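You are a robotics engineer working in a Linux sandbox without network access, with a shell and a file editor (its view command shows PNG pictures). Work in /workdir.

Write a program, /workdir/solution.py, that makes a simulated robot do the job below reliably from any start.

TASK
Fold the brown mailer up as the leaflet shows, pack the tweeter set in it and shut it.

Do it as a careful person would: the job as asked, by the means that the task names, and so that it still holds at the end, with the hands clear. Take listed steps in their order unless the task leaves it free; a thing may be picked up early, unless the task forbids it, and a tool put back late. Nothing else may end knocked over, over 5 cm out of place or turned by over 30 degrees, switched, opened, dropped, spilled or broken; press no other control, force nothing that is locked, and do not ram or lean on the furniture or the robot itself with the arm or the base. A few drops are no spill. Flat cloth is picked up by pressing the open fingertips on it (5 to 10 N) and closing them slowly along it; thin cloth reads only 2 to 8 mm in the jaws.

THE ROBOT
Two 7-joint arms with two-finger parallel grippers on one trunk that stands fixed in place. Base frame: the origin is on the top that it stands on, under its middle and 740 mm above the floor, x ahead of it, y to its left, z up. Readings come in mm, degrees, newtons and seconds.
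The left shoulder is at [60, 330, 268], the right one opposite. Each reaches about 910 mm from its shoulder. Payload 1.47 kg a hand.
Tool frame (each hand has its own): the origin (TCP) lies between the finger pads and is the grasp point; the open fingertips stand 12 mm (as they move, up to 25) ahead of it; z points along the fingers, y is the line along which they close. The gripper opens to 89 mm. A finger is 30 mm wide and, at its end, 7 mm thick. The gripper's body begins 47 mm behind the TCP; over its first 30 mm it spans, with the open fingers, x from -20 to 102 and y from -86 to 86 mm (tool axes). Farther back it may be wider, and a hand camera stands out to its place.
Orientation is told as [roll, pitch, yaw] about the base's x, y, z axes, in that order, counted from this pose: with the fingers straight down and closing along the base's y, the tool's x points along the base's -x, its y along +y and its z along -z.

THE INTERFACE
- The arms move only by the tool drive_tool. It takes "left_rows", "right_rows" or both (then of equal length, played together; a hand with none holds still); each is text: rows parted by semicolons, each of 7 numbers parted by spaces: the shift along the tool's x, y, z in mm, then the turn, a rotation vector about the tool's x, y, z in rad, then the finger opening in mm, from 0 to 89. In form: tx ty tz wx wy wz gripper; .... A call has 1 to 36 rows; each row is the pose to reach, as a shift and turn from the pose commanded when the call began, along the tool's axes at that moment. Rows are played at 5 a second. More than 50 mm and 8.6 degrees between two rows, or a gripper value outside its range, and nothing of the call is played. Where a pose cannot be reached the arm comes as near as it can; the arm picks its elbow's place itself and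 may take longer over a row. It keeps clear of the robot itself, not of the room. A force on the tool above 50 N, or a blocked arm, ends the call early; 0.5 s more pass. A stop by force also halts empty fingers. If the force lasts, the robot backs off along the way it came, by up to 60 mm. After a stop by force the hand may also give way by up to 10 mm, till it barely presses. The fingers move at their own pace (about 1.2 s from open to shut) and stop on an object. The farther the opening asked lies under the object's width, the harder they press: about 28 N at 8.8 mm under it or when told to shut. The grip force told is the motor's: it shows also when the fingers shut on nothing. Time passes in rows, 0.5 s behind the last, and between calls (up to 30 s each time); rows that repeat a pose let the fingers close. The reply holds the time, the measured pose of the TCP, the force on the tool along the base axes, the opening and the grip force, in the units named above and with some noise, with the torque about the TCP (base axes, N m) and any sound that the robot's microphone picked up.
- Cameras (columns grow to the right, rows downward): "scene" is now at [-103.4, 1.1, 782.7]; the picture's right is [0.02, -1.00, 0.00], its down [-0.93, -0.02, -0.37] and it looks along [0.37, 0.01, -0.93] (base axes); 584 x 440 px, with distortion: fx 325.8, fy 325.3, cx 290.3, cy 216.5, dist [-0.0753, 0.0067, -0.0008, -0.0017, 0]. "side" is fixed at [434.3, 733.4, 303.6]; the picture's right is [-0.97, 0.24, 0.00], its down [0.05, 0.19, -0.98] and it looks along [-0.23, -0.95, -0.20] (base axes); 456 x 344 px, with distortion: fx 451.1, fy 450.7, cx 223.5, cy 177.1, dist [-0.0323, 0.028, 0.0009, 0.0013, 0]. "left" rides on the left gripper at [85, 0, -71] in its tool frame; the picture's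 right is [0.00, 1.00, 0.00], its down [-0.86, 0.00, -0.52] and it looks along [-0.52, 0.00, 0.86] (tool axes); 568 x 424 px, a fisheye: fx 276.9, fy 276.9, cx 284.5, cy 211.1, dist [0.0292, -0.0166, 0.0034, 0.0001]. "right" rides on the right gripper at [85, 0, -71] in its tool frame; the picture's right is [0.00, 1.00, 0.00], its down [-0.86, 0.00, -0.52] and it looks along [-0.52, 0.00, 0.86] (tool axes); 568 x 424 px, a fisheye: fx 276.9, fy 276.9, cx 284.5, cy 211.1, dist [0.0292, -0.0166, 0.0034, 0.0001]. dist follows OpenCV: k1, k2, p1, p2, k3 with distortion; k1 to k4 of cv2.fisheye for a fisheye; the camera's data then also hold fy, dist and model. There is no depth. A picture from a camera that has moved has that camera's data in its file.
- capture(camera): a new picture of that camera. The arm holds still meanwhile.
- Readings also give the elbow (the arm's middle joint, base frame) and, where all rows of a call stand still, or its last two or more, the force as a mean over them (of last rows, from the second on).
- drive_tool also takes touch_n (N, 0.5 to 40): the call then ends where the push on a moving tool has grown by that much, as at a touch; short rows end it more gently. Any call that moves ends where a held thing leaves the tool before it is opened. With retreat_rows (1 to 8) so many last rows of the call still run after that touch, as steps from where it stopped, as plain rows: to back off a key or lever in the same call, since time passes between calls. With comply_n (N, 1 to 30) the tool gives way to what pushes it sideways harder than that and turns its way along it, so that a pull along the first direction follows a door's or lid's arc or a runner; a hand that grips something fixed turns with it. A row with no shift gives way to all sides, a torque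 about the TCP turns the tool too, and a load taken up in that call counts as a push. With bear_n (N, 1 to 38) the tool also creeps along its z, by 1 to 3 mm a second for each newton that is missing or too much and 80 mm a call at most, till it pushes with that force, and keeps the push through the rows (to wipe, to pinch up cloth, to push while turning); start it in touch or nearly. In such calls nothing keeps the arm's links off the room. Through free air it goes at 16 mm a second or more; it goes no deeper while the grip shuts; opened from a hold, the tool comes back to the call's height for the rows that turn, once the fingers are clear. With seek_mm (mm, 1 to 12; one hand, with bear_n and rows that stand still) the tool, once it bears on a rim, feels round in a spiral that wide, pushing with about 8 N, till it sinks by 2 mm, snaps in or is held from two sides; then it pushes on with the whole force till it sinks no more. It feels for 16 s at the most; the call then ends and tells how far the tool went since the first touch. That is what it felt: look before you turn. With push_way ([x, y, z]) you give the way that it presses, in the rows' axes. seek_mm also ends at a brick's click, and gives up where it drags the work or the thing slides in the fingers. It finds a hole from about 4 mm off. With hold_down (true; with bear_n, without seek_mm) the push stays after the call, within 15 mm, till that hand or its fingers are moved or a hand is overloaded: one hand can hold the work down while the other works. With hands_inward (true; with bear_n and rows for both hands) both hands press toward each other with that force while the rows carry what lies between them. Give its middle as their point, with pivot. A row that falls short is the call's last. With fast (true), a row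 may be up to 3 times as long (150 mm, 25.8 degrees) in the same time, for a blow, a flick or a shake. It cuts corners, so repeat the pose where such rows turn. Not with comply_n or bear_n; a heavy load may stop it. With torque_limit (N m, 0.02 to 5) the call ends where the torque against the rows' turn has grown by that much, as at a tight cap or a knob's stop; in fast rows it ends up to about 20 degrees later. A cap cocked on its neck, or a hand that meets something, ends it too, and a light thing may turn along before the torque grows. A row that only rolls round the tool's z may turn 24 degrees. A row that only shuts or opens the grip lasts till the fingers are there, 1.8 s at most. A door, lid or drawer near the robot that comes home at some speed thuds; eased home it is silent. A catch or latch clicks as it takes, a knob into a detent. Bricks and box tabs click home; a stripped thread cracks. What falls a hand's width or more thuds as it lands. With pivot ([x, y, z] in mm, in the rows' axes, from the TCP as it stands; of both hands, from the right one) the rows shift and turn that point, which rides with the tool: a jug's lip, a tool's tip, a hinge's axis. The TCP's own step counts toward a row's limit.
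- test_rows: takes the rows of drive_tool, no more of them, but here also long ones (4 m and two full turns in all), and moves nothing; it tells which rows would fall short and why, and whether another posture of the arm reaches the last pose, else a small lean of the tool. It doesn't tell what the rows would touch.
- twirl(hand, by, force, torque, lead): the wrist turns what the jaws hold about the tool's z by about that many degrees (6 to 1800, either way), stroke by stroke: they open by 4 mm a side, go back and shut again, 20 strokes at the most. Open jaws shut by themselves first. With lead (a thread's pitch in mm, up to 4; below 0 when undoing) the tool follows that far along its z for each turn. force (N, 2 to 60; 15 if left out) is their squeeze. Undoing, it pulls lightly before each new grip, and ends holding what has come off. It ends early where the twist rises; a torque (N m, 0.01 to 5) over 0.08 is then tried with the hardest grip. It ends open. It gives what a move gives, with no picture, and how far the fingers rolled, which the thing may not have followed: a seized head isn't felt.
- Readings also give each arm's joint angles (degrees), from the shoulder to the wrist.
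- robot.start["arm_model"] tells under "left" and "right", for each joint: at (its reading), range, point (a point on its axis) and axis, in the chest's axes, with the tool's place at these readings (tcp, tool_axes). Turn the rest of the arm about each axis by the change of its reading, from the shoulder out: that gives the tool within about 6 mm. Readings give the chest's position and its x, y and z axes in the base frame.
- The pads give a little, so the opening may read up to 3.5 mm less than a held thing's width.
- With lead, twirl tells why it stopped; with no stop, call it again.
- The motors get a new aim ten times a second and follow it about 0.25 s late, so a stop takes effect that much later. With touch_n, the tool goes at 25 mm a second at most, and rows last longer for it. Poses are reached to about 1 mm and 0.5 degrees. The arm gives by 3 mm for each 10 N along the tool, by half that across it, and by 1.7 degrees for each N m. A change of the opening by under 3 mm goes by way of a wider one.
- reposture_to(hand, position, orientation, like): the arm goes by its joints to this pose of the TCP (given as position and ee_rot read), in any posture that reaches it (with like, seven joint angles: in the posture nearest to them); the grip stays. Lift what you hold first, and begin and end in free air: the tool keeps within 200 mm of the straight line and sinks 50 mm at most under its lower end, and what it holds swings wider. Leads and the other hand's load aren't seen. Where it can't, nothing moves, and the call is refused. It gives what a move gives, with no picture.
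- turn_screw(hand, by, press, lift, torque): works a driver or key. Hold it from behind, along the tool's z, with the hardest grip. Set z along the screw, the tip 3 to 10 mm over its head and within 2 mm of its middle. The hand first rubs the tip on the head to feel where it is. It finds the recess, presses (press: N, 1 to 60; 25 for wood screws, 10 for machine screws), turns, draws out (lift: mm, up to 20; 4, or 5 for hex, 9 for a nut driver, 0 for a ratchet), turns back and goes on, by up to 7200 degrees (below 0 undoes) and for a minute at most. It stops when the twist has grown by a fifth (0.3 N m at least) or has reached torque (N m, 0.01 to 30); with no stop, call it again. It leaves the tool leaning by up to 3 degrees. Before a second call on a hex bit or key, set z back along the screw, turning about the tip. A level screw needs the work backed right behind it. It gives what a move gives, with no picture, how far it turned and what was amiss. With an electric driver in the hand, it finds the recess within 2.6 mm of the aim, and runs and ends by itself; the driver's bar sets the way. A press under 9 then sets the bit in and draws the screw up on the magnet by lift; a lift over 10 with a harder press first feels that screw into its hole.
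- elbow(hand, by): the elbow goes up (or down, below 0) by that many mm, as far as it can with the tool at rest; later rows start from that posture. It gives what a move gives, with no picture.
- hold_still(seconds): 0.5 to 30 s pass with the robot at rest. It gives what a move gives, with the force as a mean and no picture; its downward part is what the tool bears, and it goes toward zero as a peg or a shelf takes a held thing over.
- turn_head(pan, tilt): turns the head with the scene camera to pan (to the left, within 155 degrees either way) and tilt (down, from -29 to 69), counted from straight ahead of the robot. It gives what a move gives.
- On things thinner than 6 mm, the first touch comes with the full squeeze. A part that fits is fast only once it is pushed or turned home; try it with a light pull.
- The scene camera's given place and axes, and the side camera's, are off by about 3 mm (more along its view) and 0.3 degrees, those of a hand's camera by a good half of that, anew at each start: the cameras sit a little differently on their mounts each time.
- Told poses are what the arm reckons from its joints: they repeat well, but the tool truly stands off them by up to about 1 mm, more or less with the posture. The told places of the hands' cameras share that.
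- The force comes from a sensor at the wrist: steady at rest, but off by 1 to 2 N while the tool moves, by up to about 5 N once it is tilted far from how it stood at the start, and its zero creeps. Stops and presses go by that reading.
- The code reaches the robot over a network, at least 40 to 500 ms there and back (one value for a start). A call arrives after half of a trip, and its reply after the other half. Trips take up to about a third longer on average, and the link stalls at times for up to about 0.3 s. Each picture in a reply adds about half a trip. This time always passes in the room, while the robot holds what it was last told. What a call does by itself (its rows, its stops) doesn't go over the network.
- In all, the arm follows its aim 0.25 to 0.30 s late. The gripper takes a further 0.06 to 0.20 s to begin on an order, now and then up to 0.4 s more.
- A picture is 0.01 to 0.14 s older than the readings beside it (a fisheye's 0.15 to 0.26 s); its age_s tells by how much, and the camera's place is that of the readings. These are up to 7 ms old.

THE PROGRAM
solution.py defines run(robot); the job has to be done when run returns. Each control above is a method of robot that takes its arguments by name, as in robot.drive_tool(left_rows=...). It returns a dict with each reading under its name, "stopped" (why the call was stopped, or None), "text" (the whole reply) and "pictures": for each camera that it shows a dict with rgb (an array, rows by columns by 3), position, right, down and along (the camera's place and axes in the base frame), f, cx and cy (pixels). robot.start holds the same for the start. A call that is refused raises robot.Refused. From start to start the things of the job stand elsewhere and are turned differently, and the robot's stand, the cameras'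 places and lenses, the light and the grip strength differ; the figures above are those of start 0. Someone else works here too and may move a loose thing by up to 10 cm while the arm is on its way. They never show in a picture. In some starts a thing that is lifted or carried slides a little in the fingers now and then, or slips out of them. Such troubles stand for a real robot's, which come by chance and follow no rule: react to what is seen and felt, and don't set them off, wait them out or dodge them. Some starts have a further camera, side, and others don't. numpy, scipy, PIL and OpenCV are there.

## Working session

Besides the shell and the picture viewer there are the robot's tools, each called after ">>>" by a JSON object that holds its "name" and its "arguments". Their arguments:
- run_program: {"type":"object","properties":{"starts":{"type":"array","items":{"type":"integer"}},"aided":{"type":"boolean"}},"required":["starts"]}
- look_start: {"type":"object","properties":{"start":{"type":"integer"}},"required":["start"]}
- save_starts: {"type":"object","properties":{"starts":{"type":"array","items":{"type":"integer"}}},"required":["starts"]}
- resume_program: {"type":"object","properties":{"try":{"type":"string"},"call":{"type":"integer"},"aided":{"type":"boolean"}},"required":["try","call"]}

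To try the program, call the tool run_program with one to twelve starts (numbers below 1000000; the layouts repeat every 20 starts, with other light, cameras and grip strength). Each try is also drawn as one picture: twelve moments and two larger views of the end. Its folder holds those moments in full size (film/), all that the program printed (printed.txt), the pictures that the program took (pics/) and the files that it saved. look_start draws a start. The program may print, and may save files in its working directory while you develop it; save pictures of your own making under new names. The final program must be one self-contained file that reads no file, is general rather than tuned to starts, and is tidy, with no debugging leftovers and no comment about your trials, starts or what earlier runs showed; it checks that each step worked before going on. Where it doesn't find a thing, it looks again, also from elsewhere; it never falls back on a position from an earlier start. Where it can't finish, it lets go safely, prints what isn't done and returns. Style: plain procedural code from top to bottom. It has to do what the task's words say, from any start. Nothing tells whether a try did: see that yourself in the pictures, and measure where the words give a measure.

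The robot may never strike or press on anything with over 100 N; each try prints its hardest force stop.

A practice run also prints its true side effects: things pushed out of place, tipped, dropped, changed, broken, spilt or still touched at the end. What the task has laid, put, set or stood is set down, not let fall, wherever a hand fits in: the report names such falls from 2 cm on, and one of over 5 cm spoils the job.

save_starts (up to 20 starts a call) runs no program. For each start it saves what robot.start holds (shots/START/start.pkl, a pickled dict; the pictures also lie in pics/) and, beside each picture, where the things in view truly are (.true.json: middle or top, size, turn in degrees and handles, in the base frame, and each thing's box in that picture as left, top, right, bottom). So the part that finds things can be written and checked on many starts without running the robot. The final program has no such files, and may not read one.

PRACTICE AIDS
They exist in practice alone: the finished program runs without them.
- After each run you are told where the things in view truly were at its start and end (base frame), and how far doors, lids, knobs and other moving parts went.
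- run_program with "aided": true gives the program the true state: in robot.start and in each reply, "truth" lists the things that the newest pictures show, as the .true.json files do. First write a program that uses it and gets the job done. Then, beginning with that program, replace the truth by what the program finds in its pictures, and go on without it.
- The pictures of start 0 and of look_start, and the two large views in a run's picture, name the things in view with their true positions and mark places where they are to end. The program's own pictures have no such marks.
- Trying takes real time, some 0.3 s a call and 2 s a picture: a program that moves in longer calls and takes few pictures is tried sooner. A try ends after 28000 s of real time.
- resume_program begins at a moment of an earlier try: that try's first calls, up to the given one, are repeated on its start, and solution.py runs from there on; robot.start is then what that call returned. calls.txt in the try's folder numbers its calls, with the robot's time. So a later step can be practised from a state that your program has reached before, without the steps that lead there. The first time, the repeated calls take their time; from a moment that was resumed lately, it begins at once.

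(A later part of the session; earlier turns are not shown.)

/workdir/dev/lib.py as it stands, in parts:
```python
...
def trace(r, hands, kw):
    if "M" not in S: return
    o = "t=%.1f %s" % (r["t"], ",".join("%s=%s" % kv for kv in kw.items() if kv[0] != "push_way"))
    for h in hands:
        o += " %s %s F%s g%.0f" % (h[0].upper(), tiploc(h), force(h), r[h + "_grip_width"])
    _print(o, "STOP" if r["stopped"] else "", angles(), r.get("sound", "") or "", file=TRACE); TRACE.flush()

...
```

```bash
cd /workdir; cat > dev/tr <<'E'
#!/bin/sh
# dev/tr RUN FROM TO [width]
awk -v a=$2 -v b=$3 '{n=substr($1,2)+0} n>=a&&n<=b' /workdir/runs/$1/trace.txt | cut -c1-${4:-230}
E
chmod +x dev/tr; dev/tr 052_start0 46 56; echo; dev/tr 052_start0 74 83; echo;  dev/tr 052_start0 100 108; echo; dev/tr 052_start3 44 56; dev/tr 052_start3 73 90; echo; dev/tr 052_start19 22 27 300;  dev/tr 052_start19 47 50 300; dev/tr 052_start19 70 76
```

```text
#46 within_reach<slide_blank every row is in reach |
#47 94.1 slide_blank<<module> L[162.5 -76.7 9.3] F[0. 0. 0.1] g0 R[-162.9 -76.6 11.8] F[0.1 0.2 0. ] g0 |
#48 95.2 settle<slide_blank L[162.5 -76.4 9.3] F[0.2 0. 0.6] g0 |
#49 96.3 settle<slide_blank R[-162.9 -76.6 12.1] F[-0.4 -0.1 0.2] g0 |
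#50 97.7 slide_blank<<module> L[163.9 -75.6 1.4] F[0.6 -0.2 0. ] g0 R[-162.7 -76.1 3.7] F[-0.5 0.3 0.2] g0 |
#51 99.8 slide_blank<<module> L[153.3 -76.1 2.5] F[3.8 -0.5 5.8] g0 R[-151. -76.4 5.1] F[-1.6 -0.1 2.3] g0 | M=227,-168,114
#52 106.2 slide_blank<<module> L[-42.6 -212.5 0.8] F[0. -0.4 0.1] g0 R[-34.2 91.1 4.9] F[-1.2 -0.9 3.7] g0 | M=197,-117,75
#53 108.0 slide_blank<<module> L[-42.8 -222.5 60.9] F[-0.1 0. 0.3] g0 R[-33.9 101.5 63.6] F[-0.8 1. -0.2] g0 | M=196,-117,75
#54 109.5 release<withdraw L[163.4 -75.6 85.7] F[0.2 0.1 0. ] g0 |
#55 110.6 settle<release L[163.4 -75.5 85.4] F[0.1 -0. -0.2] g0 |
#56 112.5 rise<release L[163.1 -75. 248.2] F[0.4 -0.2 -0.2] g0 |

#74 152.7 slide_blank<<module> L[162.9 -76.6 8.9] F[-0.1 0.3 0.2] g0 R[-162.7 -76.4 11.9] F[-0.6 0.2 0.4] g0 |
#75 153.7 settle<slide_blank L[162.8 -76.6 9.2] F[0. 0. 0.4] g0 |
#76 154.8 settle<slide_blank R[-162.6 -76.4 12. ] F[-0.6 0.3 0. ] g0 |
#77 156.3 slide_blank<<module> L[163.6 -75.4 0.9] F[0.3 0.2 0.4] g0 R[-162.4 -76.4 4.4] F[0. 0.2 0.3] g0 |
#78 158.1 slide_blank<<module> L[153.3 -76. 2.3] F[2.5 0.3 4.2] g0 R[-151.9 -76. 4.3] F[-2.1 0.6 3. ] g0 | M=196,-118,75
#79 164.7 slide_blank<<module> L[53.6 -217. 0.7] F[0.5 0. 0.1] g0 R[-96.8 47.2 5. ] F[-0.7 0.1 1.2] g0 | M=230,-81,32
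#80 166.4 slide_blank<<module> L[58.7 -225.2 60. ] F[0.2 0.1 -0.3] g0 R[-102.4 55.3 64.1] F[-0.3 -0.2 0. ] g0 |
#81 167.8 release<withdraw L[163.3 -75.3 85.3] F[0.2 -0.1 0.3] g0 |
#82 168.9 settle<release L[163.1 -75.4 85.3] F[-0. 0.2 0.1] g0 |
#83 170.8 rise<release L[162.5 -75.3 247.5] F[-0. 0.3 -0.3] g0 |

#100 205.5 settle<slide_blank L[45.3 281.1 11.6] F[0.3 0.3 0.4] g0 |
#101 206.6 settle<slide_blank R[44.9 -126.1 10.8] F[-0.2 -0.1 -0.1] g0 |
#102 208.0 slide_blank<<module> L[45.1 280.4 2. ] F[0.4 0.2 1. ] g0 R[45.3 -125.7 2.4] F[-0.1 -0. 0.1] g0 |
#103 209.9 slide_blank<<module> L[44.4 270.6 3.4] F[-0.7 3.6 6.5] g0 R[45. -115.1 3.4] F[-1. -2.1 3.3] g0 | M=231,-84,32
#104 213.5 slide_blank<<module> L[130.1 164. 3.3] F[-1.9 2.8 8.3] g0 R[-72.8 -160.7 2.8] F[-0.2 -0.6 -0.2] g0 | M=237,-138,10
#105 215.2 slide_blank<<module> L[135.8 173.2 61. ] F[-0.3 0.3 0.3] g0 R[-78.4 -168.7 62.4] F[-0.1 -0.2 -0.2] g0 | M=238,-135,10
#106 216.7 release<withdraw L[44.9 278.7 86.3] F[0. 0.2 0.2] g0 |
#107 217.8 settle<release L[44.9 278.8 86. ] F[-0.4 0. 0.1] g0 |
#108 219.7 rise<release L[44.6 278.8 248.2] F[-0.1 0.1 0.1] g0 |

#44 79.6 travel<slide_blank R[-162.5 -76. 114. ] F[-0.4 0.6 0. ] g0 |
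#45 80.4 settle<travel R[-162.8 -75.7 114. ] F[-0.2 0.4 -0.2] g0 |
#46 within_reach<slide_blank every row is in reach |
#47 82.4 slide_blank<<module> L[164.1 -75.8 9.3] F[-0.3 -0.1 -0.1] g0 R[-162.4 -75.6 12.2] F[-0.5 -0.1 -0.5] g0 |
#48 83.3 settle<slide_blank L[164.1 -75.7 9.4] F[-0.1 0.1 0.3] g0 |
#49 84.1 settle<slide_blank R[-162.5 -75.5 12.2] F[-0.5 0.3 -0.5] g0 |
#50 85.4 slide_blank<<module> L[162.9 -76.2 1. ] F[-0.1 0.3 -0.2] g0 R[-162.9 -76.3 4.2] F[-0. 0.2 -0.3] g0 |
#51 87.1 slide_blank<<module> L[152.5 -75.6 1.9] F[3. 0.2 5.5] g0 R[-152.6 -76.5 4.6] F[-3. -0.2 3.6] g0 | M=140,-46,106
#52 89.5 slide_blank<<module> L[91.9 -154.1 0.6] F[0.3 0.6 2.1] g0 R[-189.2 -37.6 3.9] F[-0.5 0.4 -0.6] g0 STOP stopped in row 10 (left hand): the force on the tool passed its limit at 50 N (t | M=146,-54,93
#53 90.9 release<withdraw L[91.5 -154.4 25.1] F[-0.3 0.4 -0.4] g0 |
#54 91.8 settle<release L[91.8 -154. 25.5] F[-0.4 0. -0.1] g0 |
#55 93.7 rise<release L[92.5 -154.4 247.4] F[-0.3 -0.3 -0.2] g0 |
#56 94.9 release<withdraw R[-188.9 -37.4 29.1] F[-0.6 0.5 -0.9] g0 |
#73 within_reach<slide_blank every row is in reach |
#74 131.3 slide_blank<<module> L[162.6 -75.9 9.4] F[-0.4 0. 0. ] g0 R[-162.1 -76.1 12.5] F[-0.5 -0.2 -0.7] g0 |
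#75 132.2 settle<slide_blank L[162.7 -76.1 9.4] F[-0.4 0. -0.2] g0 |
#76 133.1 settle<slide_blank R[-162.2 -76.1 12.6] F[-0.5 -0.1 -0.5] g0 |
#77 134.3 slide_blank<<module> L[163.4 -76.2 1.5] F[-0.2 -0.2 0. ] g0 R[-162.7 -75.9 4. ] F[-0.5 0.1 -0.8] g0 |
#78 136.0 slide_blank<<module> L[152.5 -76.5 1.6] F[1.2 0.2 2.8] g0 R[-152.5 -75.8 4.6] F[-3.6 -0.6 4.6] g0 | M=145,-51,94
#79 142.3 slide_blank<<module> L[-80.8 -271.2 1.5] F[-0.2 0.1 -0.5] g0 R[-249.1 -18. 4.1] F[-0.6 0. 0.2] g0 | M=189,-87,70
#80 143.8 slide_blank<<module> L[-75.3 -278.6 61.4] F[-0.4 0. -0.3] g0 R[-254.8 -9. 63.3] F[-0.7 0.4 -0.2] g0 | M=188,-87,69
#81 145.1 release<withdraw L[162.3 -75.9 86.3] F[-0.3 -0.3 -0.2] g0 |
#82 145.9 settle<release L[162.1 -75.9 86.1] F[-0.3 -0.3 -0.2] g0 |
#83 147.8 rise<release L[161.2 -75.9 248.5] F[-0.1 -0.3 -0.4] g0 |
#84 149.1 release<withdraw R[-161.8 -75.5 88. ] F[-0.5 -0.2 -0.8] g0 |
#85 149.9 settle<release R[-161.8 -75.5 87.9] F[-0.8 -0.2 -0.6] g0 |
#86 151.7 rise<release R[-162.3 -76.2 250.4] F[-0.7 -0.3 -0.8] g0 |
#87 156.8 travel<rest R[-70.1 -75.1 253.4] F[-0.3 -0.1 -0.6] g0 |
#88 159.6 travel<rest R[-28.5 -74.3 255.8] F[-0.1 -0.2 -0.4] g0 |
#89 161.3 settle<travel R[-27.2 -71.1 258. ] F[-0.2 -0.1 -0.2] g0 STOP stopped in row 1 (right hand): the arm was blocked (forearm on something outside |

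#22 43.8 take_tweeter<park_tweeter L[257.6 106.5 20.8] F[-0.2 -0.1 0.1] g89 |
#23 45.6 take_tweeter<park_tweeter L[259.4 107.1 11.9] F[-0.3 0.4 0.2] g57 | TW=-1,152,19,118 tilt0
#24 46.9 park_tweeter<<module> L[259.5 106.4 22.2] F[0.1 -0.1 -2. ] g57 | TW=-1,152,29,118 tilt0
#25 49.8 park_tweeter<<module> L[293.5 53.8 21.8] F[-1.4 1.5 -1.5] g57 !left hand out of reach, approached as far as the arm can: row 4 (row 4: the arm would meet the robot's body; short by 6.0 mm and 1.0 degrees) | TW=46,195,29,130 tilt1
#26 51.4 release<withdraw L[292.1 52.2 29.4] F[0. 0. 0.1] g86 | TW=46,195,19,130 tilt0
#27 52.8 release<withdraw L[292.3 52.5 55. ] F[-0.2 0. 0. ] g86 |
#47 89.3 take_tweeter<park_tweeter L[292.9 53.5 15.1] F[0. 0.2 0.6] g57 | TW=46,194,19,130 tilt0
#48 90.5 park_tweeter<<module> L[292.1 53.7 25.5] F[-0.1 0.1 -1.5] g57 | TW=46,193,29,130 tilt0
#49 92.0 park_tweeter<<module> L[302.4 4.1 31. ] F[-29.5 -8.8 -2. ] g57 !left hand out of reach, approached as far as the arm can: row 3 (row 3: the arm would meet the robot's body; short by 5.0 mm and 1.0 degrees) | TW=99,208,34,142 tilt2
#50 93.3 release<withdraw L[316.6 10.3 31.8] F[-2.4 0.2 -0.7] g84 | TW=99,211,19,133 tilt0
#70 134.1 settle<travel L[290.1 -10.7 98.4] F[-0.3 0.2 0.3] g88 |
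#71 capture<take_tweeter |
#72 135.7 take_tweeter<park_tweeter L[296. -3.6 59.4] F[-0.4 0.2 0.2] g88 | TW=156,223,19,134 tilt0
#73 137.8 take_tweeter<park_tweeter L[295.8 -3.3 38.1] F[-0.5 0.6 1.5] g88 TOUCH |
#74 139.2 release<withdraw L[296.2 -3.3 62.5] F[0. 0.2 0. ] g88 |
#75 140.2 settle<release L[296. -3.2 62.4] F[0.2 0.3 0.1] g88 |
#76 142.0 rise<release L[295.4 -3.1 261.6] F[-0.6 0.3 0.3] g88 |
```

View /workdir/runs/052_start3/film.png

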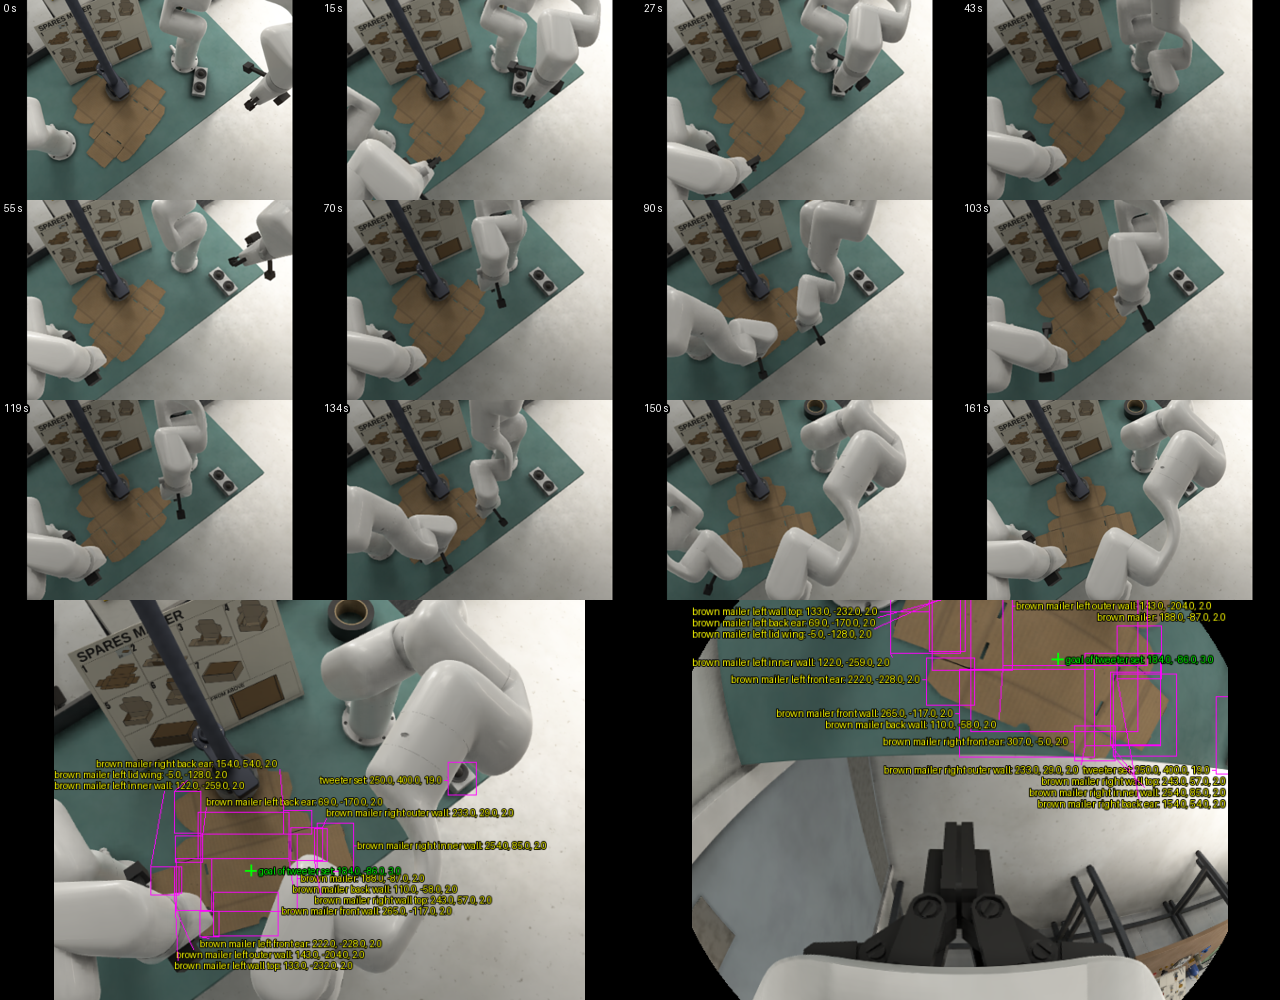

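```bash
cd /workdir && wc -l dev/*.py && cat dev/p1.py
```

```text
    29 dev/cam.py
    94 dev/geo.py
    47 dev/kin.py
    13 dev/kin0.py
   247 dev/lib.py
   872 dev/main.py
    12 dev/mont.py
   281 dev/ops.py
   381 dev/p1.py
   218 dev/p2.py
   238 dev/p3.py
    35 dev/p9.py
   103 dev/shim.py
    19 dev/t1.py
     6 dev/t2.py
    10 dev/t3.py
    15 dev/t4.py
    12 dev/t5.py
    20 dev/t6.py
    13 dev/top.py
  2665 total
"""Fold the mailer, pack the tweeter set in it and shut it.

Units are mm, degrees and newtons. The mailer's frame has its origin under the middle of the base panel,
x to the right, y toward the lid and z up; s = +1 or -1 names its right or left side.
A pose is (TCP position, tool axes, finger opening) in the robot's base frame; None keeps that part.
"""
import itertools

import cv2
import numpy as np
from scipy.spatial.transform import Rotation

HANDS = ("left", "right")
OTHER = {"left": "right", "right": "left"}
SIDE = {"left": 1, "right": -1}
UP = np.array([0.0, 0.0, 1.0])
STRAIGHT_DOWN = np.diag([-1.0, 1.0, -1.0])
TRAVEL_Z = 272  # the TCP clears the upright lid at this height

# Places (x, y, yaw) of the mailer at which both arms reach the work.
FLAT_STATION = np.array([208.0, -145.0, 0.0])
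SIDE_STATION = {1: np.array([230.0, 50.0, -90.0]), -1: np.array([230.0, -50.0, -90.0])}

# The robot's own posts as (x, y, radius, height), and a hand as balls (x, y, z, radius) in its tool frame.
POSTS = np.array([[0, 0, 50, 62], [45, 0, 30, 92], [-15, 0, 25, 900], [60, 330, 63, 20], [60, -330, 63, 20],
                  [60, 330, 52, 330], [60, -330, 52, 330]], float)
SHUT_HAND = np.array([[0, 0, 10, 17], [0, 0, -25, 30], [0, 0, -70, 52], [0, 0, -135, 52], [0, 0, -200, 45],
                      [93, 0, -82, 24]], float)
OPEN_HAND = np.vstack([SHUT_HAND, [[0, y * s, z, r] for s in (1, -1) for y, z, r in ((46, 0, 15), (68, -50, 22))]])


def rectangle(x0, x1, y0, y1):
    return [(x0, y0), (x1, y0), (x1, y1), (x0, y1)]


def blank_panels():
    """The die-cut blank: name -> (parent, point on the crease, axis of the crease, outline)."""
    flap = [(82.5, 219.2), (82.5, 248), (77, 260), (65, 265)]
    panels = {
        "base": (None, None, None, rectangle(-98.3, 98.3, -56.5, 56.5)),
        "front": ("base", (0, -56.5, 0), (-1, 0, 0), rectangle(-95, 95, -109.7, -56.5)),
        "back": ("base", (0, 56.5, 0), (1, 0, 0), rectangle(-95, 95, 56.5, 109.3)),
        "lid": ("back", (0, 109.3, 0), (1, 0, 0), rectangle(-87, 87, 109.3, 219.2)),
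        "flap": ("lid", (0, 219.2, 0), (1, 0, 0), flap + [(-x, y) for x, y in reversed(flap)]),
    }
    ear = [(95, 58), (147.5, 58), (147.5, 90), (124, 104), (95, 106)]
    for s in (1, -1):
        for name, parent, crease, outline in (
                ("front ear", "front", 95, [(x, -y) for x, y in ear]),
                ("back ear", "back", 95, ear),
                ("outer", "base", 98.3, rectangle(98.3, 151.3, -56, 56)),
                ("top", ("outer", s), 151.3, rectangle(151.3, 158, -53.5, 53.5)),
                ("inner", ("top", s), 158, [(158, -53), (208.5, -50.5), (208.5, 50.5), (158, 53)]),
                ("wing", "lid", 87, [(87, 111), (100, 116), (122, 138), (132, 158), (132, 196), (87, 215)])):
            panels[name, s] = (parent, (s * crease, 0, 0), (0, -s, 0), [(s * x, y) for x, y in outline])
    return panels


def rim_points(outline):
    """Points along an outline, and the outline's direction at each."""
    corners = np.array([(x, y, 0.0) for x, y in outline])
    points, ways = [], []
    for a, b in zip(corners, np.roll(corners, -1, axis=0)):
        length = np.linalg.norm(b - a)
        shares = np.linspace(0.02, 0.98, int(length / 7) + 2)
        points += [a + (b - a) * u for u in shares]
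        ways += [(b - a) / length] * len(shares)
    return np.array(points), np.array(ways)


PANELS = blank_panels()
RIMS = {name: rim_points(panel[3]) for name, panel in PANELS.items()}
RIM_ENDS = np.cumsum([len(points) for points, _ in RIMS.values()])[:-1]
HINGES = [name for name in PANELS if name != "base"]
PLACE = ["x", "y", "yaw"]

BOT = {}    # the robot, its last readings, and what each hand was last told
MODEL = {}  # the mailer's place and hinge angles, and the corrections of the hand cameras' mounts
ROOM = {}   # what is known of the table and of the tweeter set


class Mishap(Exception):
    """A step went wrong and may be tried again."""


class Unfinished(Exception):
    """A step could not be done."""


# ---------------------------------------------------------------- geometry

def rot(axis, angle):
    axis = np.eye(3)["xyz".index(axis)] if isinstance(axis, str) else np.asarray(axis, float)
    return cv2.Rodrigues(axis * np.radians(angle))[0]


def cos(angle):
    return np.cos(np.radians(angle))


def sin(angle):
    return np.sin(np.radians(angle))


def wrap(angle):
    return (angle + 180) % 360 - 180


def turn_between(a, b):
    return Rotation.from_matrix(a.T @ b).as_rotvec()


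def blend(a, b, share):
    return a @ cv2.Rodrigues(turn_between(a, b) * share)[0]


def axes(z, x):
    """Tool axes with the fingers along z and the camera toward x."""
    z = np.asarray(z, float) / np.linalg.norm(z)
    x = np.asarray(x, float) - z * (z @ x)
    x /= np.linalg.norm(x)
    return np.column_stack([x, np.cross(z, x), z])


def upright(camera, lean=(0, 0)):
    """Tool axes with the fingers down, the camera toward (x, y) and the wrist leaning toward +x and +y."""
    return axes([*-np.tan(np.radians(lean)), -1], [*camera, 0])


def reach_of(opening):
    """How far the fingertips stand ahead of the TCP at this opening."""
    return np.sqrt(55 ** 2 - (opening / 2 - 9) ** 2) - 30


def place():
    return np.array([MODEL[key] for key in PLACE])


def world_way(way):
    return rot("z", MODEL["yaw"]) @ np.asarray(way, float)


def local_way(way):
    return rot("z", -MODEL["yaw"]) @ np.asarray(way, float)


def local_point(point):
    return local_way(np.subtract(point, [MODEL["x"], MODEL["y"], 0]))


def at(point, tool, opening=0, spot=(0, 0, 0), frame=None):
    """The pose that puts the fingertips' middle (or a spot beside it) on a point of the mailer or another frame."""
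    x, y, yaw = place() if frame is None else frame
    turn = rot("z", yaw)
    return turn @ (point - tool @ (np.array([0, 0, reach_of(opening)]) + spot)) + [x, y, 0], turn @ tool, opening


def side_at(point, tool, way):
    """The pose that puts the lower edge of the shut fingers' narrow side, the one facing way, on a point."""
    return at(point, tool, 0, (15 * np.sign(tool[:2, 0] @ way), 0, 0))


def moved(pose, way):
    return pose[0] + world_way(way), pose[1], pose[2]


def in_frames(points, frames):
    """The base frame's x and y of points that ride in each of many frames (x, y, yaw)."""
    c, s = cos(frames[..., 2:]), sin(frames[..., 2:])
    return (frames[..., :1] + c * points[:, 0] - s * points[:, 1],
            frames[..., 1:2] + s * points[:, 0] + c * points[:, 1])


# ---------------------------------------------------------------- moving

def measured(hand):
    reading = BOT["reading"]
    turn = Rotation.from_euler("xyz", reading[hand + "_ee_rot"], degrees=True).as_matrix()
    return np.array(reading[hand + "_position"], float), turn @ STRAIGHT_DOWN


def width(hand):
    return BOT["reading"][hand + "_grip_width"]


def fingertips(hand):
    position, tool = measured(hand)
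    return local_point(position + tool[:, 2] * reach_of(width(hand)))


def force(hand):
    return local_way(BOT["reading"][hand + "_wrist_force"])


def aim(hand):
    return BOT["aim"][hand]


def set_aim(hand, position, tool):
    BOT["aim"][hand] = (position, tool, aim(hand)[2])


def wait(seconds):
    BOT["reading"] = BOT["robot"].hold_still(seconds=seconds)


def in_steps(ways, mm, deg):
    """Cut the hands' ways into rows that run together and keep within the step sizes."""
    now = {hand: aim(hand) for hand in ways}
    rows = {hand: [] for hand in ways}
    for poses in zip(*ways.values()):
        goal = {hand: tuple(old if new is None else new for old, new in zip(now[hand], pose))
                for hand, pose in zip(ways, poses)}
        count = max(max(np.linalg.norm(goal[hand][0] - now[hand][0]) / mm,
                        np.degrees(np.linalg.norm(turn_between(now[hand][1], goal[hand][1]))) / deg)
                    for hand in ways)
        count = max(1, int(np.ceil(count - 1e-6)))
        for hand in ways:
            (p, tool, g), (q, end, h) = now[hand], goal[hand]
            rows[hand] += [(p + (q - p) * u, blend(tool, end, u), g + (h - g) * u)
                           for u in np.arange(1, count + 1) / count]
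        now = goal
    return rows


def rows_text(hand, rows):
    origin, frame, _ = aim(hand)
    return "; ".join("%.2f %.2f %.2f %.5f %.5f %.5f %.1f" % (*frame.T @ (p - origin), *turn_between(frame, tool), g)
                     for p, tool, g in rows)


def nearest_on(line, position):
    """The index of the row that a stopped hand was heading for, and the pose on its line where it stands."""
    best = None
    for index, (a, b) in enumerate(zip(line, line[1:])):
        step = b[0] - a[0]
        share = np.clip((position - a[0]) @ step / (step @ step + 1e-9), 0, 1)
        miss = np.linalg.norm(a[0] + step * share - position)
        if best is None or miss < best[0]:
            best = (miss, index, (a[0] + step * share, blend(a[1], b[1], share), b[2]))
    return best[1:]


def drive(ways, mm=40, deg=8, loaded=False, **options):
    """Move hands through lists of poses together. Tells whether a touch (touch_n) ended the move."""
    rows = in_steps(ways, mm, deg)
    while left := min(len(way) for way in rows.values()):
        count = min([left, 36] + [index for hand in rows for index, row in enumerate(rows[hand][:36])
                                  if np.linalg.norm(turn_between(aim(hand)[1], row[1])) > 2.8])
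        reply = BOT["robot"].drive_tool(**{hand + "_rows": rows_text(hand, rows[hand][:count]) for hand in rows},
                                        **options)
        BOT["reading"] = reply
        stop = reply["stopped"]
        if not stop:
            for hand in rows:
                BOT["aim"][hand] = rows[hand][count - 1]
                if hand + " hand out of reach" in reply["text"]:
                    short = np.linalg.norm(measured(hand)[0] - aim(hand)[0])
                    if short > 2:
                        set_aim(hand, *measured(hand))
                    if short > 6:
                        raise Mishap("the %s hand fell %.0f mm short" % (hand, short))
        else:
            touched = "as much as was asked" in stop
            done = 0
            for hand in rows:
                index, BOT["aim"][hand] = nearest_on([aim(hand)] + rows[hand][:count], measured(hand)[0])
                done = max(done, index)
                if not touched:
                    set_aim(hand, *measured(hand))
            if touched:
                return True
            if loaded or "held thing left" not in stop:
                raise Mishap(stop.split(";")[0])
            count = min(done + 1, left - 1)
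        rows = in_steps({hand: rows[hand][count:] for hand in rows}, 48, 8.5)
    return False


def go(hand, *poses, **options):
    return drive({hand: poses}, **options)


def shift(hand, way, **options):
    return go(hand, moved(aim(hand), way), **options)


def grip(hand, opening):
    go(hand, (None, None, opening))


def settle(hand):
    """Let a free hand come to rest and count further rows from where it stands."""
    go(hand, (None, None, None))
    set_aim(hand, *measured(hand))


def flight(hand, pose):
    """Poses from the hand's aim to a pose, rolling the way round that keeps the camera off the arm's own base."""
    def heading(position, fingers):
        wrist = position - 247 * fingers
        return np.degrees(np.arctan2(wrist[1] - 330 * SIDE[hand], wrist[0] - 60))

    def lean_and_roll(position, tool):
        axis = np.cross(-UP, tool[:, 2])
        lean = axis / max(np.linalg.norm(axis), 1e-9) * np.arccos(np.clip(-tool[2, 2], -1, 1))
        camera = cv2.Rodrigues(-lean)[0] @ tool[:, 0]
        return lean, wrap(np.degrees(np.arctan2(camera[1], camera[0])) - heading(position, tool[:, 2]))

    start = aim(hand)
    (lean0, roll0), (lean1, roll1) = lean_and_roll(*start[:2]), lean_and_roll(*pose[:2])
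    count = int(abs(roll1 - roll0) / 30) + 1
    poses = []
    for u in np.arange(1, count + 1) / count:
        position = start[0] + (pose[0] - start[0]) * u
        lean = cv2.Rodrigues(lean0 + (lean1 - lean0) * u)[0]
        camera = roll0 + (roll1 - roll0) * u + heading(position, -lean[:, 2])
        poses.append((position, lean @ upright((cos(camera), sin(camera))), pose[2]))
    return poses


def rise(hand, height=TRAVEL_Z):
    if aim(hand)[0][2] < height - 5:
        shift(hand, UP * (height - aim(hand)[0][2]))


def travel(hand, pose, height=TRAVEL_Z):
    """Go up, across and down to a pose."""
    rise(hand, height)
    go(hand, *flight(hand, (np.r_[pose[0][:2], max(height, pose[0][2])], *pose[1:])), pose)
    settle(hand)


def bear(hand, newtons, rows=6, aside=(0, 0, 0)):
    """Press straight down, and keep pressing after the call."""
    position, tool, opening = aim(hand)
    position = position + world_way(aside)
    BOT["reading"] = BOT["robot"].drive_tool(
        **{hand + "_rows": rows_text(hand, [(position, tool, opening)] * rows)},
        bear_n=newtons, hold_down=True, push_way=[float(v) for v in tool.T @ -UP])
    set_aim(hand, np.r_[position[:2], measured(hand)[0][2] - 0.3 * newtons], tool)
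    BOT["holder"] = hand


def reposture(hand, pose, roll):
    """Go to a pose by the joints, into the posture with the elbow straight above the arm's line."""
    position, tool, _ = pose
    BOT["reading"] = BOT["robot"].reposture_to(
        hand=hand, position=[float(v) for v in position], like=[23, -35, 0, 143, 0, 72, roll],
        orientation=[float(v) for v in Rotation.from_matrix(tool @ STRAIGHT_DOWN).as_euler("xyz", degrees=True)])
    set_aim(hand, *measured(hand))


def rest(hand):
    """Take a hand to its place above the table, from where its camera sees the work."""
    pose = (np.array([275.0, 220 * SIDE[hand], 280]), upright((-1, 0)), 0)
    if np.linalg.norm(aim(hand)[0] - pose[0]) > 5:
        travel(hand, pose)


def release(hand):
    """Take a hand straight up off the work, letting go of what it pinches."""
    if aim(hand)[0][2] > TRAVEL_Z - 5:
        return
    if width(hand) > 1.5 and aim(hand)[2] < width(hand) - 1.5:
        grip(hand, min(89, width(hand) + 28))
    shift(hand, UP * 25, mm=10)
    settle(hand)
    rise(hand)
    if BOT["holder"] == hand:
        BOT["holder"] = None


def withdraw():
    """Bring both hands to rest: the one that holds the mailer down lets go last."""
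    for hand in sorted(HANDS, key=lambda hand: hand == BOT["holder"]):
        release(hand)
    for hand in sorted(HANDS, key=lambda hand: -aim(hand)[0][1] * SIDE[hand]):
        rest(hand)
```

```bash
cd /workdir && cat dev/p2.py
```

```text
# ---------------------------------------------------------------- seeing

def project(view, points, model=MODEL):
    """Pixels of base frame points in a hand's fisheye picture."""
    mount = np.array([model["mount", view["hand"], index] for index in range(6)])
    turn = cv2.Rodrigues(np.radians(mount[3:]))[0] @ np.array([view["right"], view["down"], view["along"]])
    x, y, z = np.moveaxis((points - np.asarray(view["position"])) @ turn.T + mount[:3], -1, 0)
    radius = np.hypot(x, y) + 1e-9
    angle = np.minimum(np.arctan2(radius, z), 1.6)
    scale = angle * np.polyval([*view["dist"][3::-1], 1], angle ** 2) / radius
    return np.stack([x * scale * view["f"] + view["cx"], y * scale * view["fy"] + view["cy"]], -1)


def sample(image, pixels):
    pixels = pixels.astype(np.float32)
    return cv2.remap(image, pixels[..., 0], pixels[..., 1], cv2.INTER_LINEAR)


def read_view(picture, hand, other_pose):
    """Sort a picture's pixels into card, table and other background; the hands count as none of them."""
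    rgb = cv2.GaussianBlur(picture["rgb"].astype(np.float32), (0, 0), 0.8)
    rows, columns = rgb.shape[:2]
    gripper_white = rgb[-14:, 2 * columns // 5:3 * columns // 5].mean((0, 1))
    rgb *= gripper_white.mean() / gripper_white
    total = rgb.sum(2)
    view = dict(picture, hand=hand, red=rgb[..., 0].copy(), brown=(rgb[..., 0] - rgb[..., 2]) / (total + 30))
    unhidden = np.ones((rows, columns), np.uint8)
    unhidden[-55:] = 0
    for x, y, z, radius in np.vstack([SHUT_HAND[2:], [[0, 0, -100, 55], [0, 0, -260, 60]]]):
        centre = other_pose[0] + other_pose[1] @ [x, y, z]
        distance = np.linalg.norm(centre - view["position"])
        cv2.circle(unhidden, [int(v) for v in project(view, centre)], int(1.2 * view["f"] * radius / distance), 0, -1)
    card = view["brown"] > 0.06
    table = (rgb[..., 1] - rgb[..., 0]) / (total + 30) > 0.04
    light = (total > 0.9 * np.median(total[table | card])) & (unhidden > 0) & ~card
    view["table"] = table.astype(np.float32)
    view["known"] = (unhidden & (total > 15)).astype(np.float32)
    view["behind"] = (table | light).astype(np.float32)
    view["vote"] = card - view["behind"]
    return view


def capture(hand):
    return read_view(BOT["robot"].capture(camera=hand)["pictures"][hand], hand, measured(OTHER[hand]))


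def rim(model):
    """Points on the panels' rims on both faces of the card, and points a little further along the rims."""
    frames = {"base": (rot("z", model["yaw"]), np.array([model["x"], model["y"], 1.5]))}
    for name in HINGES:
        parent, crease, axis, _ = PANELS[name]
        (turn, origin), fold = frames[parent], rot(axis, model[name])
        frames[name] = (turn @ fold, origin + turn @ (crease - fold @ crease))
    return np.concatenate([np.array([points + 1.5 * UP, points - 1.5 * UP, points + 1.5 * UP + ways])
                           @ frames[name][0].T + frames[name][1] for name, (points, ways) in RIMS.items()], axis=1)


def silhouette(view, pixels):
    mask = np.zeros(view["vote"].shape, np.uint8)
    for face in np.round(pixels[:2] * 16).astype(np.int32):
        for outline in np.split(face, RIM_ENDS):
            cv2.fillPoly(mask, [outline], 1, shift=4)
    return mask


def overlap(views, model):
    points = rim(model)[:2]
    return sum(view["vote"][silhouette(view, project(view, points, model)) > 0].sum() for view in views)


def search(views, spread):
    """Move the model step by step to where its silhouette covers the most card and the least background."""
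    start = dict(MODEL)

    def merit(model):
        return overlap(views, model) - 40 * sum(((model[key] - start[key]) / size) ** 2 for key, size in spread.items())

    best = merit(MODEL)
    for share in (1, 0.5, 1, 0.25, 0.5, 0.12):
        for key, size in spread.items():
            for step in (size * share, -size * share):
                while abs(step) > 0.7 and (trial := merit({**MODEL, key: MODEL[key] + step})) > best:
                    MODEL[key] += step
                    best = trial


def edge_marks(view, reach):
    """For the rim points on the silhouette: (face, index, outward normal, the card's edge nearby), and their count."""
    pixels = project(view, rim(MODEL))
    mask = cv2.morphologyEx(silhouette(view, pixels), cv2.MORPH_CLOSE, np.ones((3, 3))).astype(np.float32)
    normal = (pixels[2] - pixels[0])[:, ::-1] * [1, -1]
    normal /= np.linalg.norm(normal, axis=1, keepdims=True) + 1e-9

    def across(image, origin, distances):
        return sample(image, origin[:, None] + normal[:, None] * np.asarray(distances)[:, None])

    sides = across(mask, (pixels[0] + pixels[1]) / 2, [-3, 3])
    normal[sides[:, 1] > sides[:, 0]] *= -1
    face = (((pixels[1] - pixels[0]) * normal).sum(1) > 0).astype(int)
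    index = np.arange(len(face))
    origin = pixels[face, index]
    inside, near, far = across(mask, origin, [-2, 1.8, 4.5]).T
    in_sight = np.abs(across(view["vote"], origin, [-3, 3])).min(1) > 0.5
    outermost = (inside > 0.5) & (near < 0.5) & (far < 0.5) & in_sight
    offsets = np.arange(-reach, reach + 0.1, 0.25)
    drop = across(view["brown"], origin, offsets - 1) - across(view["brown"], origin, offsets + 1)
    drop *= (across(view["vote"], origin, offsets - 2) > 0.5) & (across(view["behind"], origin, offsets + 2) > 0.5)
    offset = offsets[np.argmax(drop * (1 - 0.2 * np.abs(offsets) / reach), axis=1)]
    found = outermost & (drop.max(1) > 0.03)
    return (face[found], index[found], normal[found], (origin + normal * offset[:, None])[found]), outermost.sum()


def refine(views, spread, start):
    """Fit the model to the card's edges. Tells the share of the silhouette in sight that then lies on an edge."""
    keys, sizes = list(spread), np.array(list(spread.values()), float)
    for reach in (7, 5, 3, 3):
        marks, counts = zip(*(edge_marks(view, reach) for view in views))

        def misses(model):
            points = rim(model)
            return np.concatenate([((project(view, points[face, index], model) - edge) * normal).sum(1)
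                                   for view, (face, index, normal, edge) in zip(views, marks)])

        miss = misses(MODEL)
        slopes = np.column_stack([(misses({**MODEL, key: MODEL[key] + 0.05}) - miss) / 0.05 for key in keys])
        astray = np.array([MODEL[key] - start[key] for key in keys])
        step = np.zeros(len(keys))
        for _ in range(5):
            weighted = slopes.T / (1 + ((miss + slopes @ step) / (reach / 4)) ** 2)
            step = -np.linalg.solve(weighted @ slopes + np.diag(4 / sizes ** 2), weighted @ miss + 4 * astray / sizes ** 2)
        for key, change in zip(keys, step):
            MODEL[key] += change
    return (np.abs(miss + slopes @ step) < 1.5).sum() / max(sum(counts), 60)


def table_grid(step, height=0):
    """Points above the table, with x along the columns and y along the rows."""
    return np.stack(np.meshgrid(np.arange(-200, 600, step), np.arange(-560, 560, step), [height]), -1)[:, :, 0]


def find_blank(views):
    """Search the whole table for the flat blank."""
    grid = table_grid(5)
    votes = np.pad(sum(sample(view["vote"], project(view, grid)) for view in views).clip(-1, 1), 56)
    best = (-np.inf,)
    for yaw in range(-180, 180, 4):
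        shape = np.zeros((113, 113), np.float32)
        for *_, outline in PANELS.values():
            cv2.fillPoly(shape, [np.round(outline @ rot("z", yaw)[:2, :2].T / 5 + 56).astype(np.int32)], 1)
        _, score, _, (column, row) = cv2.minMaxLoc(cv2.matchTemplate(votes, shape, cv2.TM_CCORR))
        best = max(best, (score, *grid[row, column, :2], yaw))
    MODEL.update(zip(PLACE, map(float, best[1:])))
    return refine(views, {"x": 10, "y": 10, "yaw": 4}, dict(MODEL))


def look(hands=HANDS, expect=None, shifted=6):
    """Take pictures and bring the model up to date. expect: hinge -> (angle, doubt) for those that were moved."""
    views = [capture(hand) for hand in hands]
    spread = {"x": shifted, "y": shifted, "yaw": shifted / 3}
    spread.update({name: 3 for name in HINGES if abs(MODEL[name]) > 1})
    for name, (angle, doubt) in (expect or {}).items():
        MODEL[name], spread[name] = angle, doubt
    start = dict(MODEL)
    search(views, {key: size for key, size in spread.items() if size > 4 or key in PLACE})
    if refine(views, spread, start) < 0.6:
        MODEL.update(start)
        spread.update({key: 3 * size for key, size in spread.items()}, x=40, y=40, yaw=12)
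        search(views, spread)
        refine(views, spread, start)
    return views


def note_table(views):
    """Map what stands on the table, apart from the robot's own posts."""
    grid = table_grid(10)
    for view in views:
        pixels = project(view, grid)
        ROOM["table"] |= sample(view["table"], pixels) > 0.5
        ROOM["free"] |= ROOM["table"] | (sample(view["vote"], pixels) > 0.5)
        ROOM["seen"] |= sample(view["known"], pixels) > 0.5
    table = grid[cv2.erode(ROOM["table"].astype(np.uint8), np.ones((3, 3))) > 0]
    ROOM["far edge"] = table[:, 0].max() + 10
    taken = (grid >= table.min(0)).all(2) & (grid <= table.max(0)).all(2) & ROOM["seen"] & ~ROOM["free"]
    for x, y, radius, _ in POSTS:
        taken &= np.hypot(grid[..., 0] - x, grid[..., 1] - y) > radius + 25
    ROOM["taken"] = cv2.morphologyEx(taken.astype(np.uint8), cv2.MORPH_OPEN, np.ones((3, 3))) > 0


def map_at(name, x, y):
    rows, columns = ROOM[name].shape
    return ROOM[name][np.clip(np.round(y / 10 + 56).astype(int), 0, rows - 1),
                      np.clip(np.round(x / 10 + 20).astype(int), 0, columns - 1)]


def match_tweeter(views, centre, size, step, yaws, height):
    """The best match of the tweeter set's face (white, with two black discs) as (score, x, y, yaw)."""
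    x, y = np.meshgrid(np.arange(-72, 72.1, step), np.arange(-33, 33.1, step))
    face = np.where((np.abs(x) < 67.5) & (np.abs(y) < 28.5), 1, 0.35) * (np.hypot(np.abs(x) - 33, y) > 24.5)
    best = (-1.0, 0, 0, 0)
    for yaw in yaws:
        ticks = np.arange(-size - 72, size + 72, step)
        grid = np.stack(np.meshgrid(ticks, ticks, [height]), -1)[:, :, 0] @ rot("z", yaw).T + [*centre, 0]
        for view in views:
            scores = cv2.matchTemplate(np.sqrt(sample(view["red"], project(view, grid)) + 5),
                                       face.astype(np.float32), cv2.TM_CCOEFF_NORMED)
            _, score, _, (column, row) = cv2.minMaxLoc(scores)
            spot = grid[row, column] + rot("z", yaw) @ [72, 33, 0]
            best = max(best, (score, spot[0], spot[1], yaw))
    return best


def find_tweeter(views, centre=(160, 0), size=460, height=30):
    """The tweeter set's place (x, y, yaw) within size of a centre, or None."""
    _, x, y, yaw = match_tweeter(views, centre, size, 3, range(-90, 90, 8), height)
    score, x, y, yaw = match_tweeter(views, (x, y), 10, 1, range(yaw - 7, yaw + 8), height)
    return np.array([x, y, yaw]) if score > 0.72 else None
```

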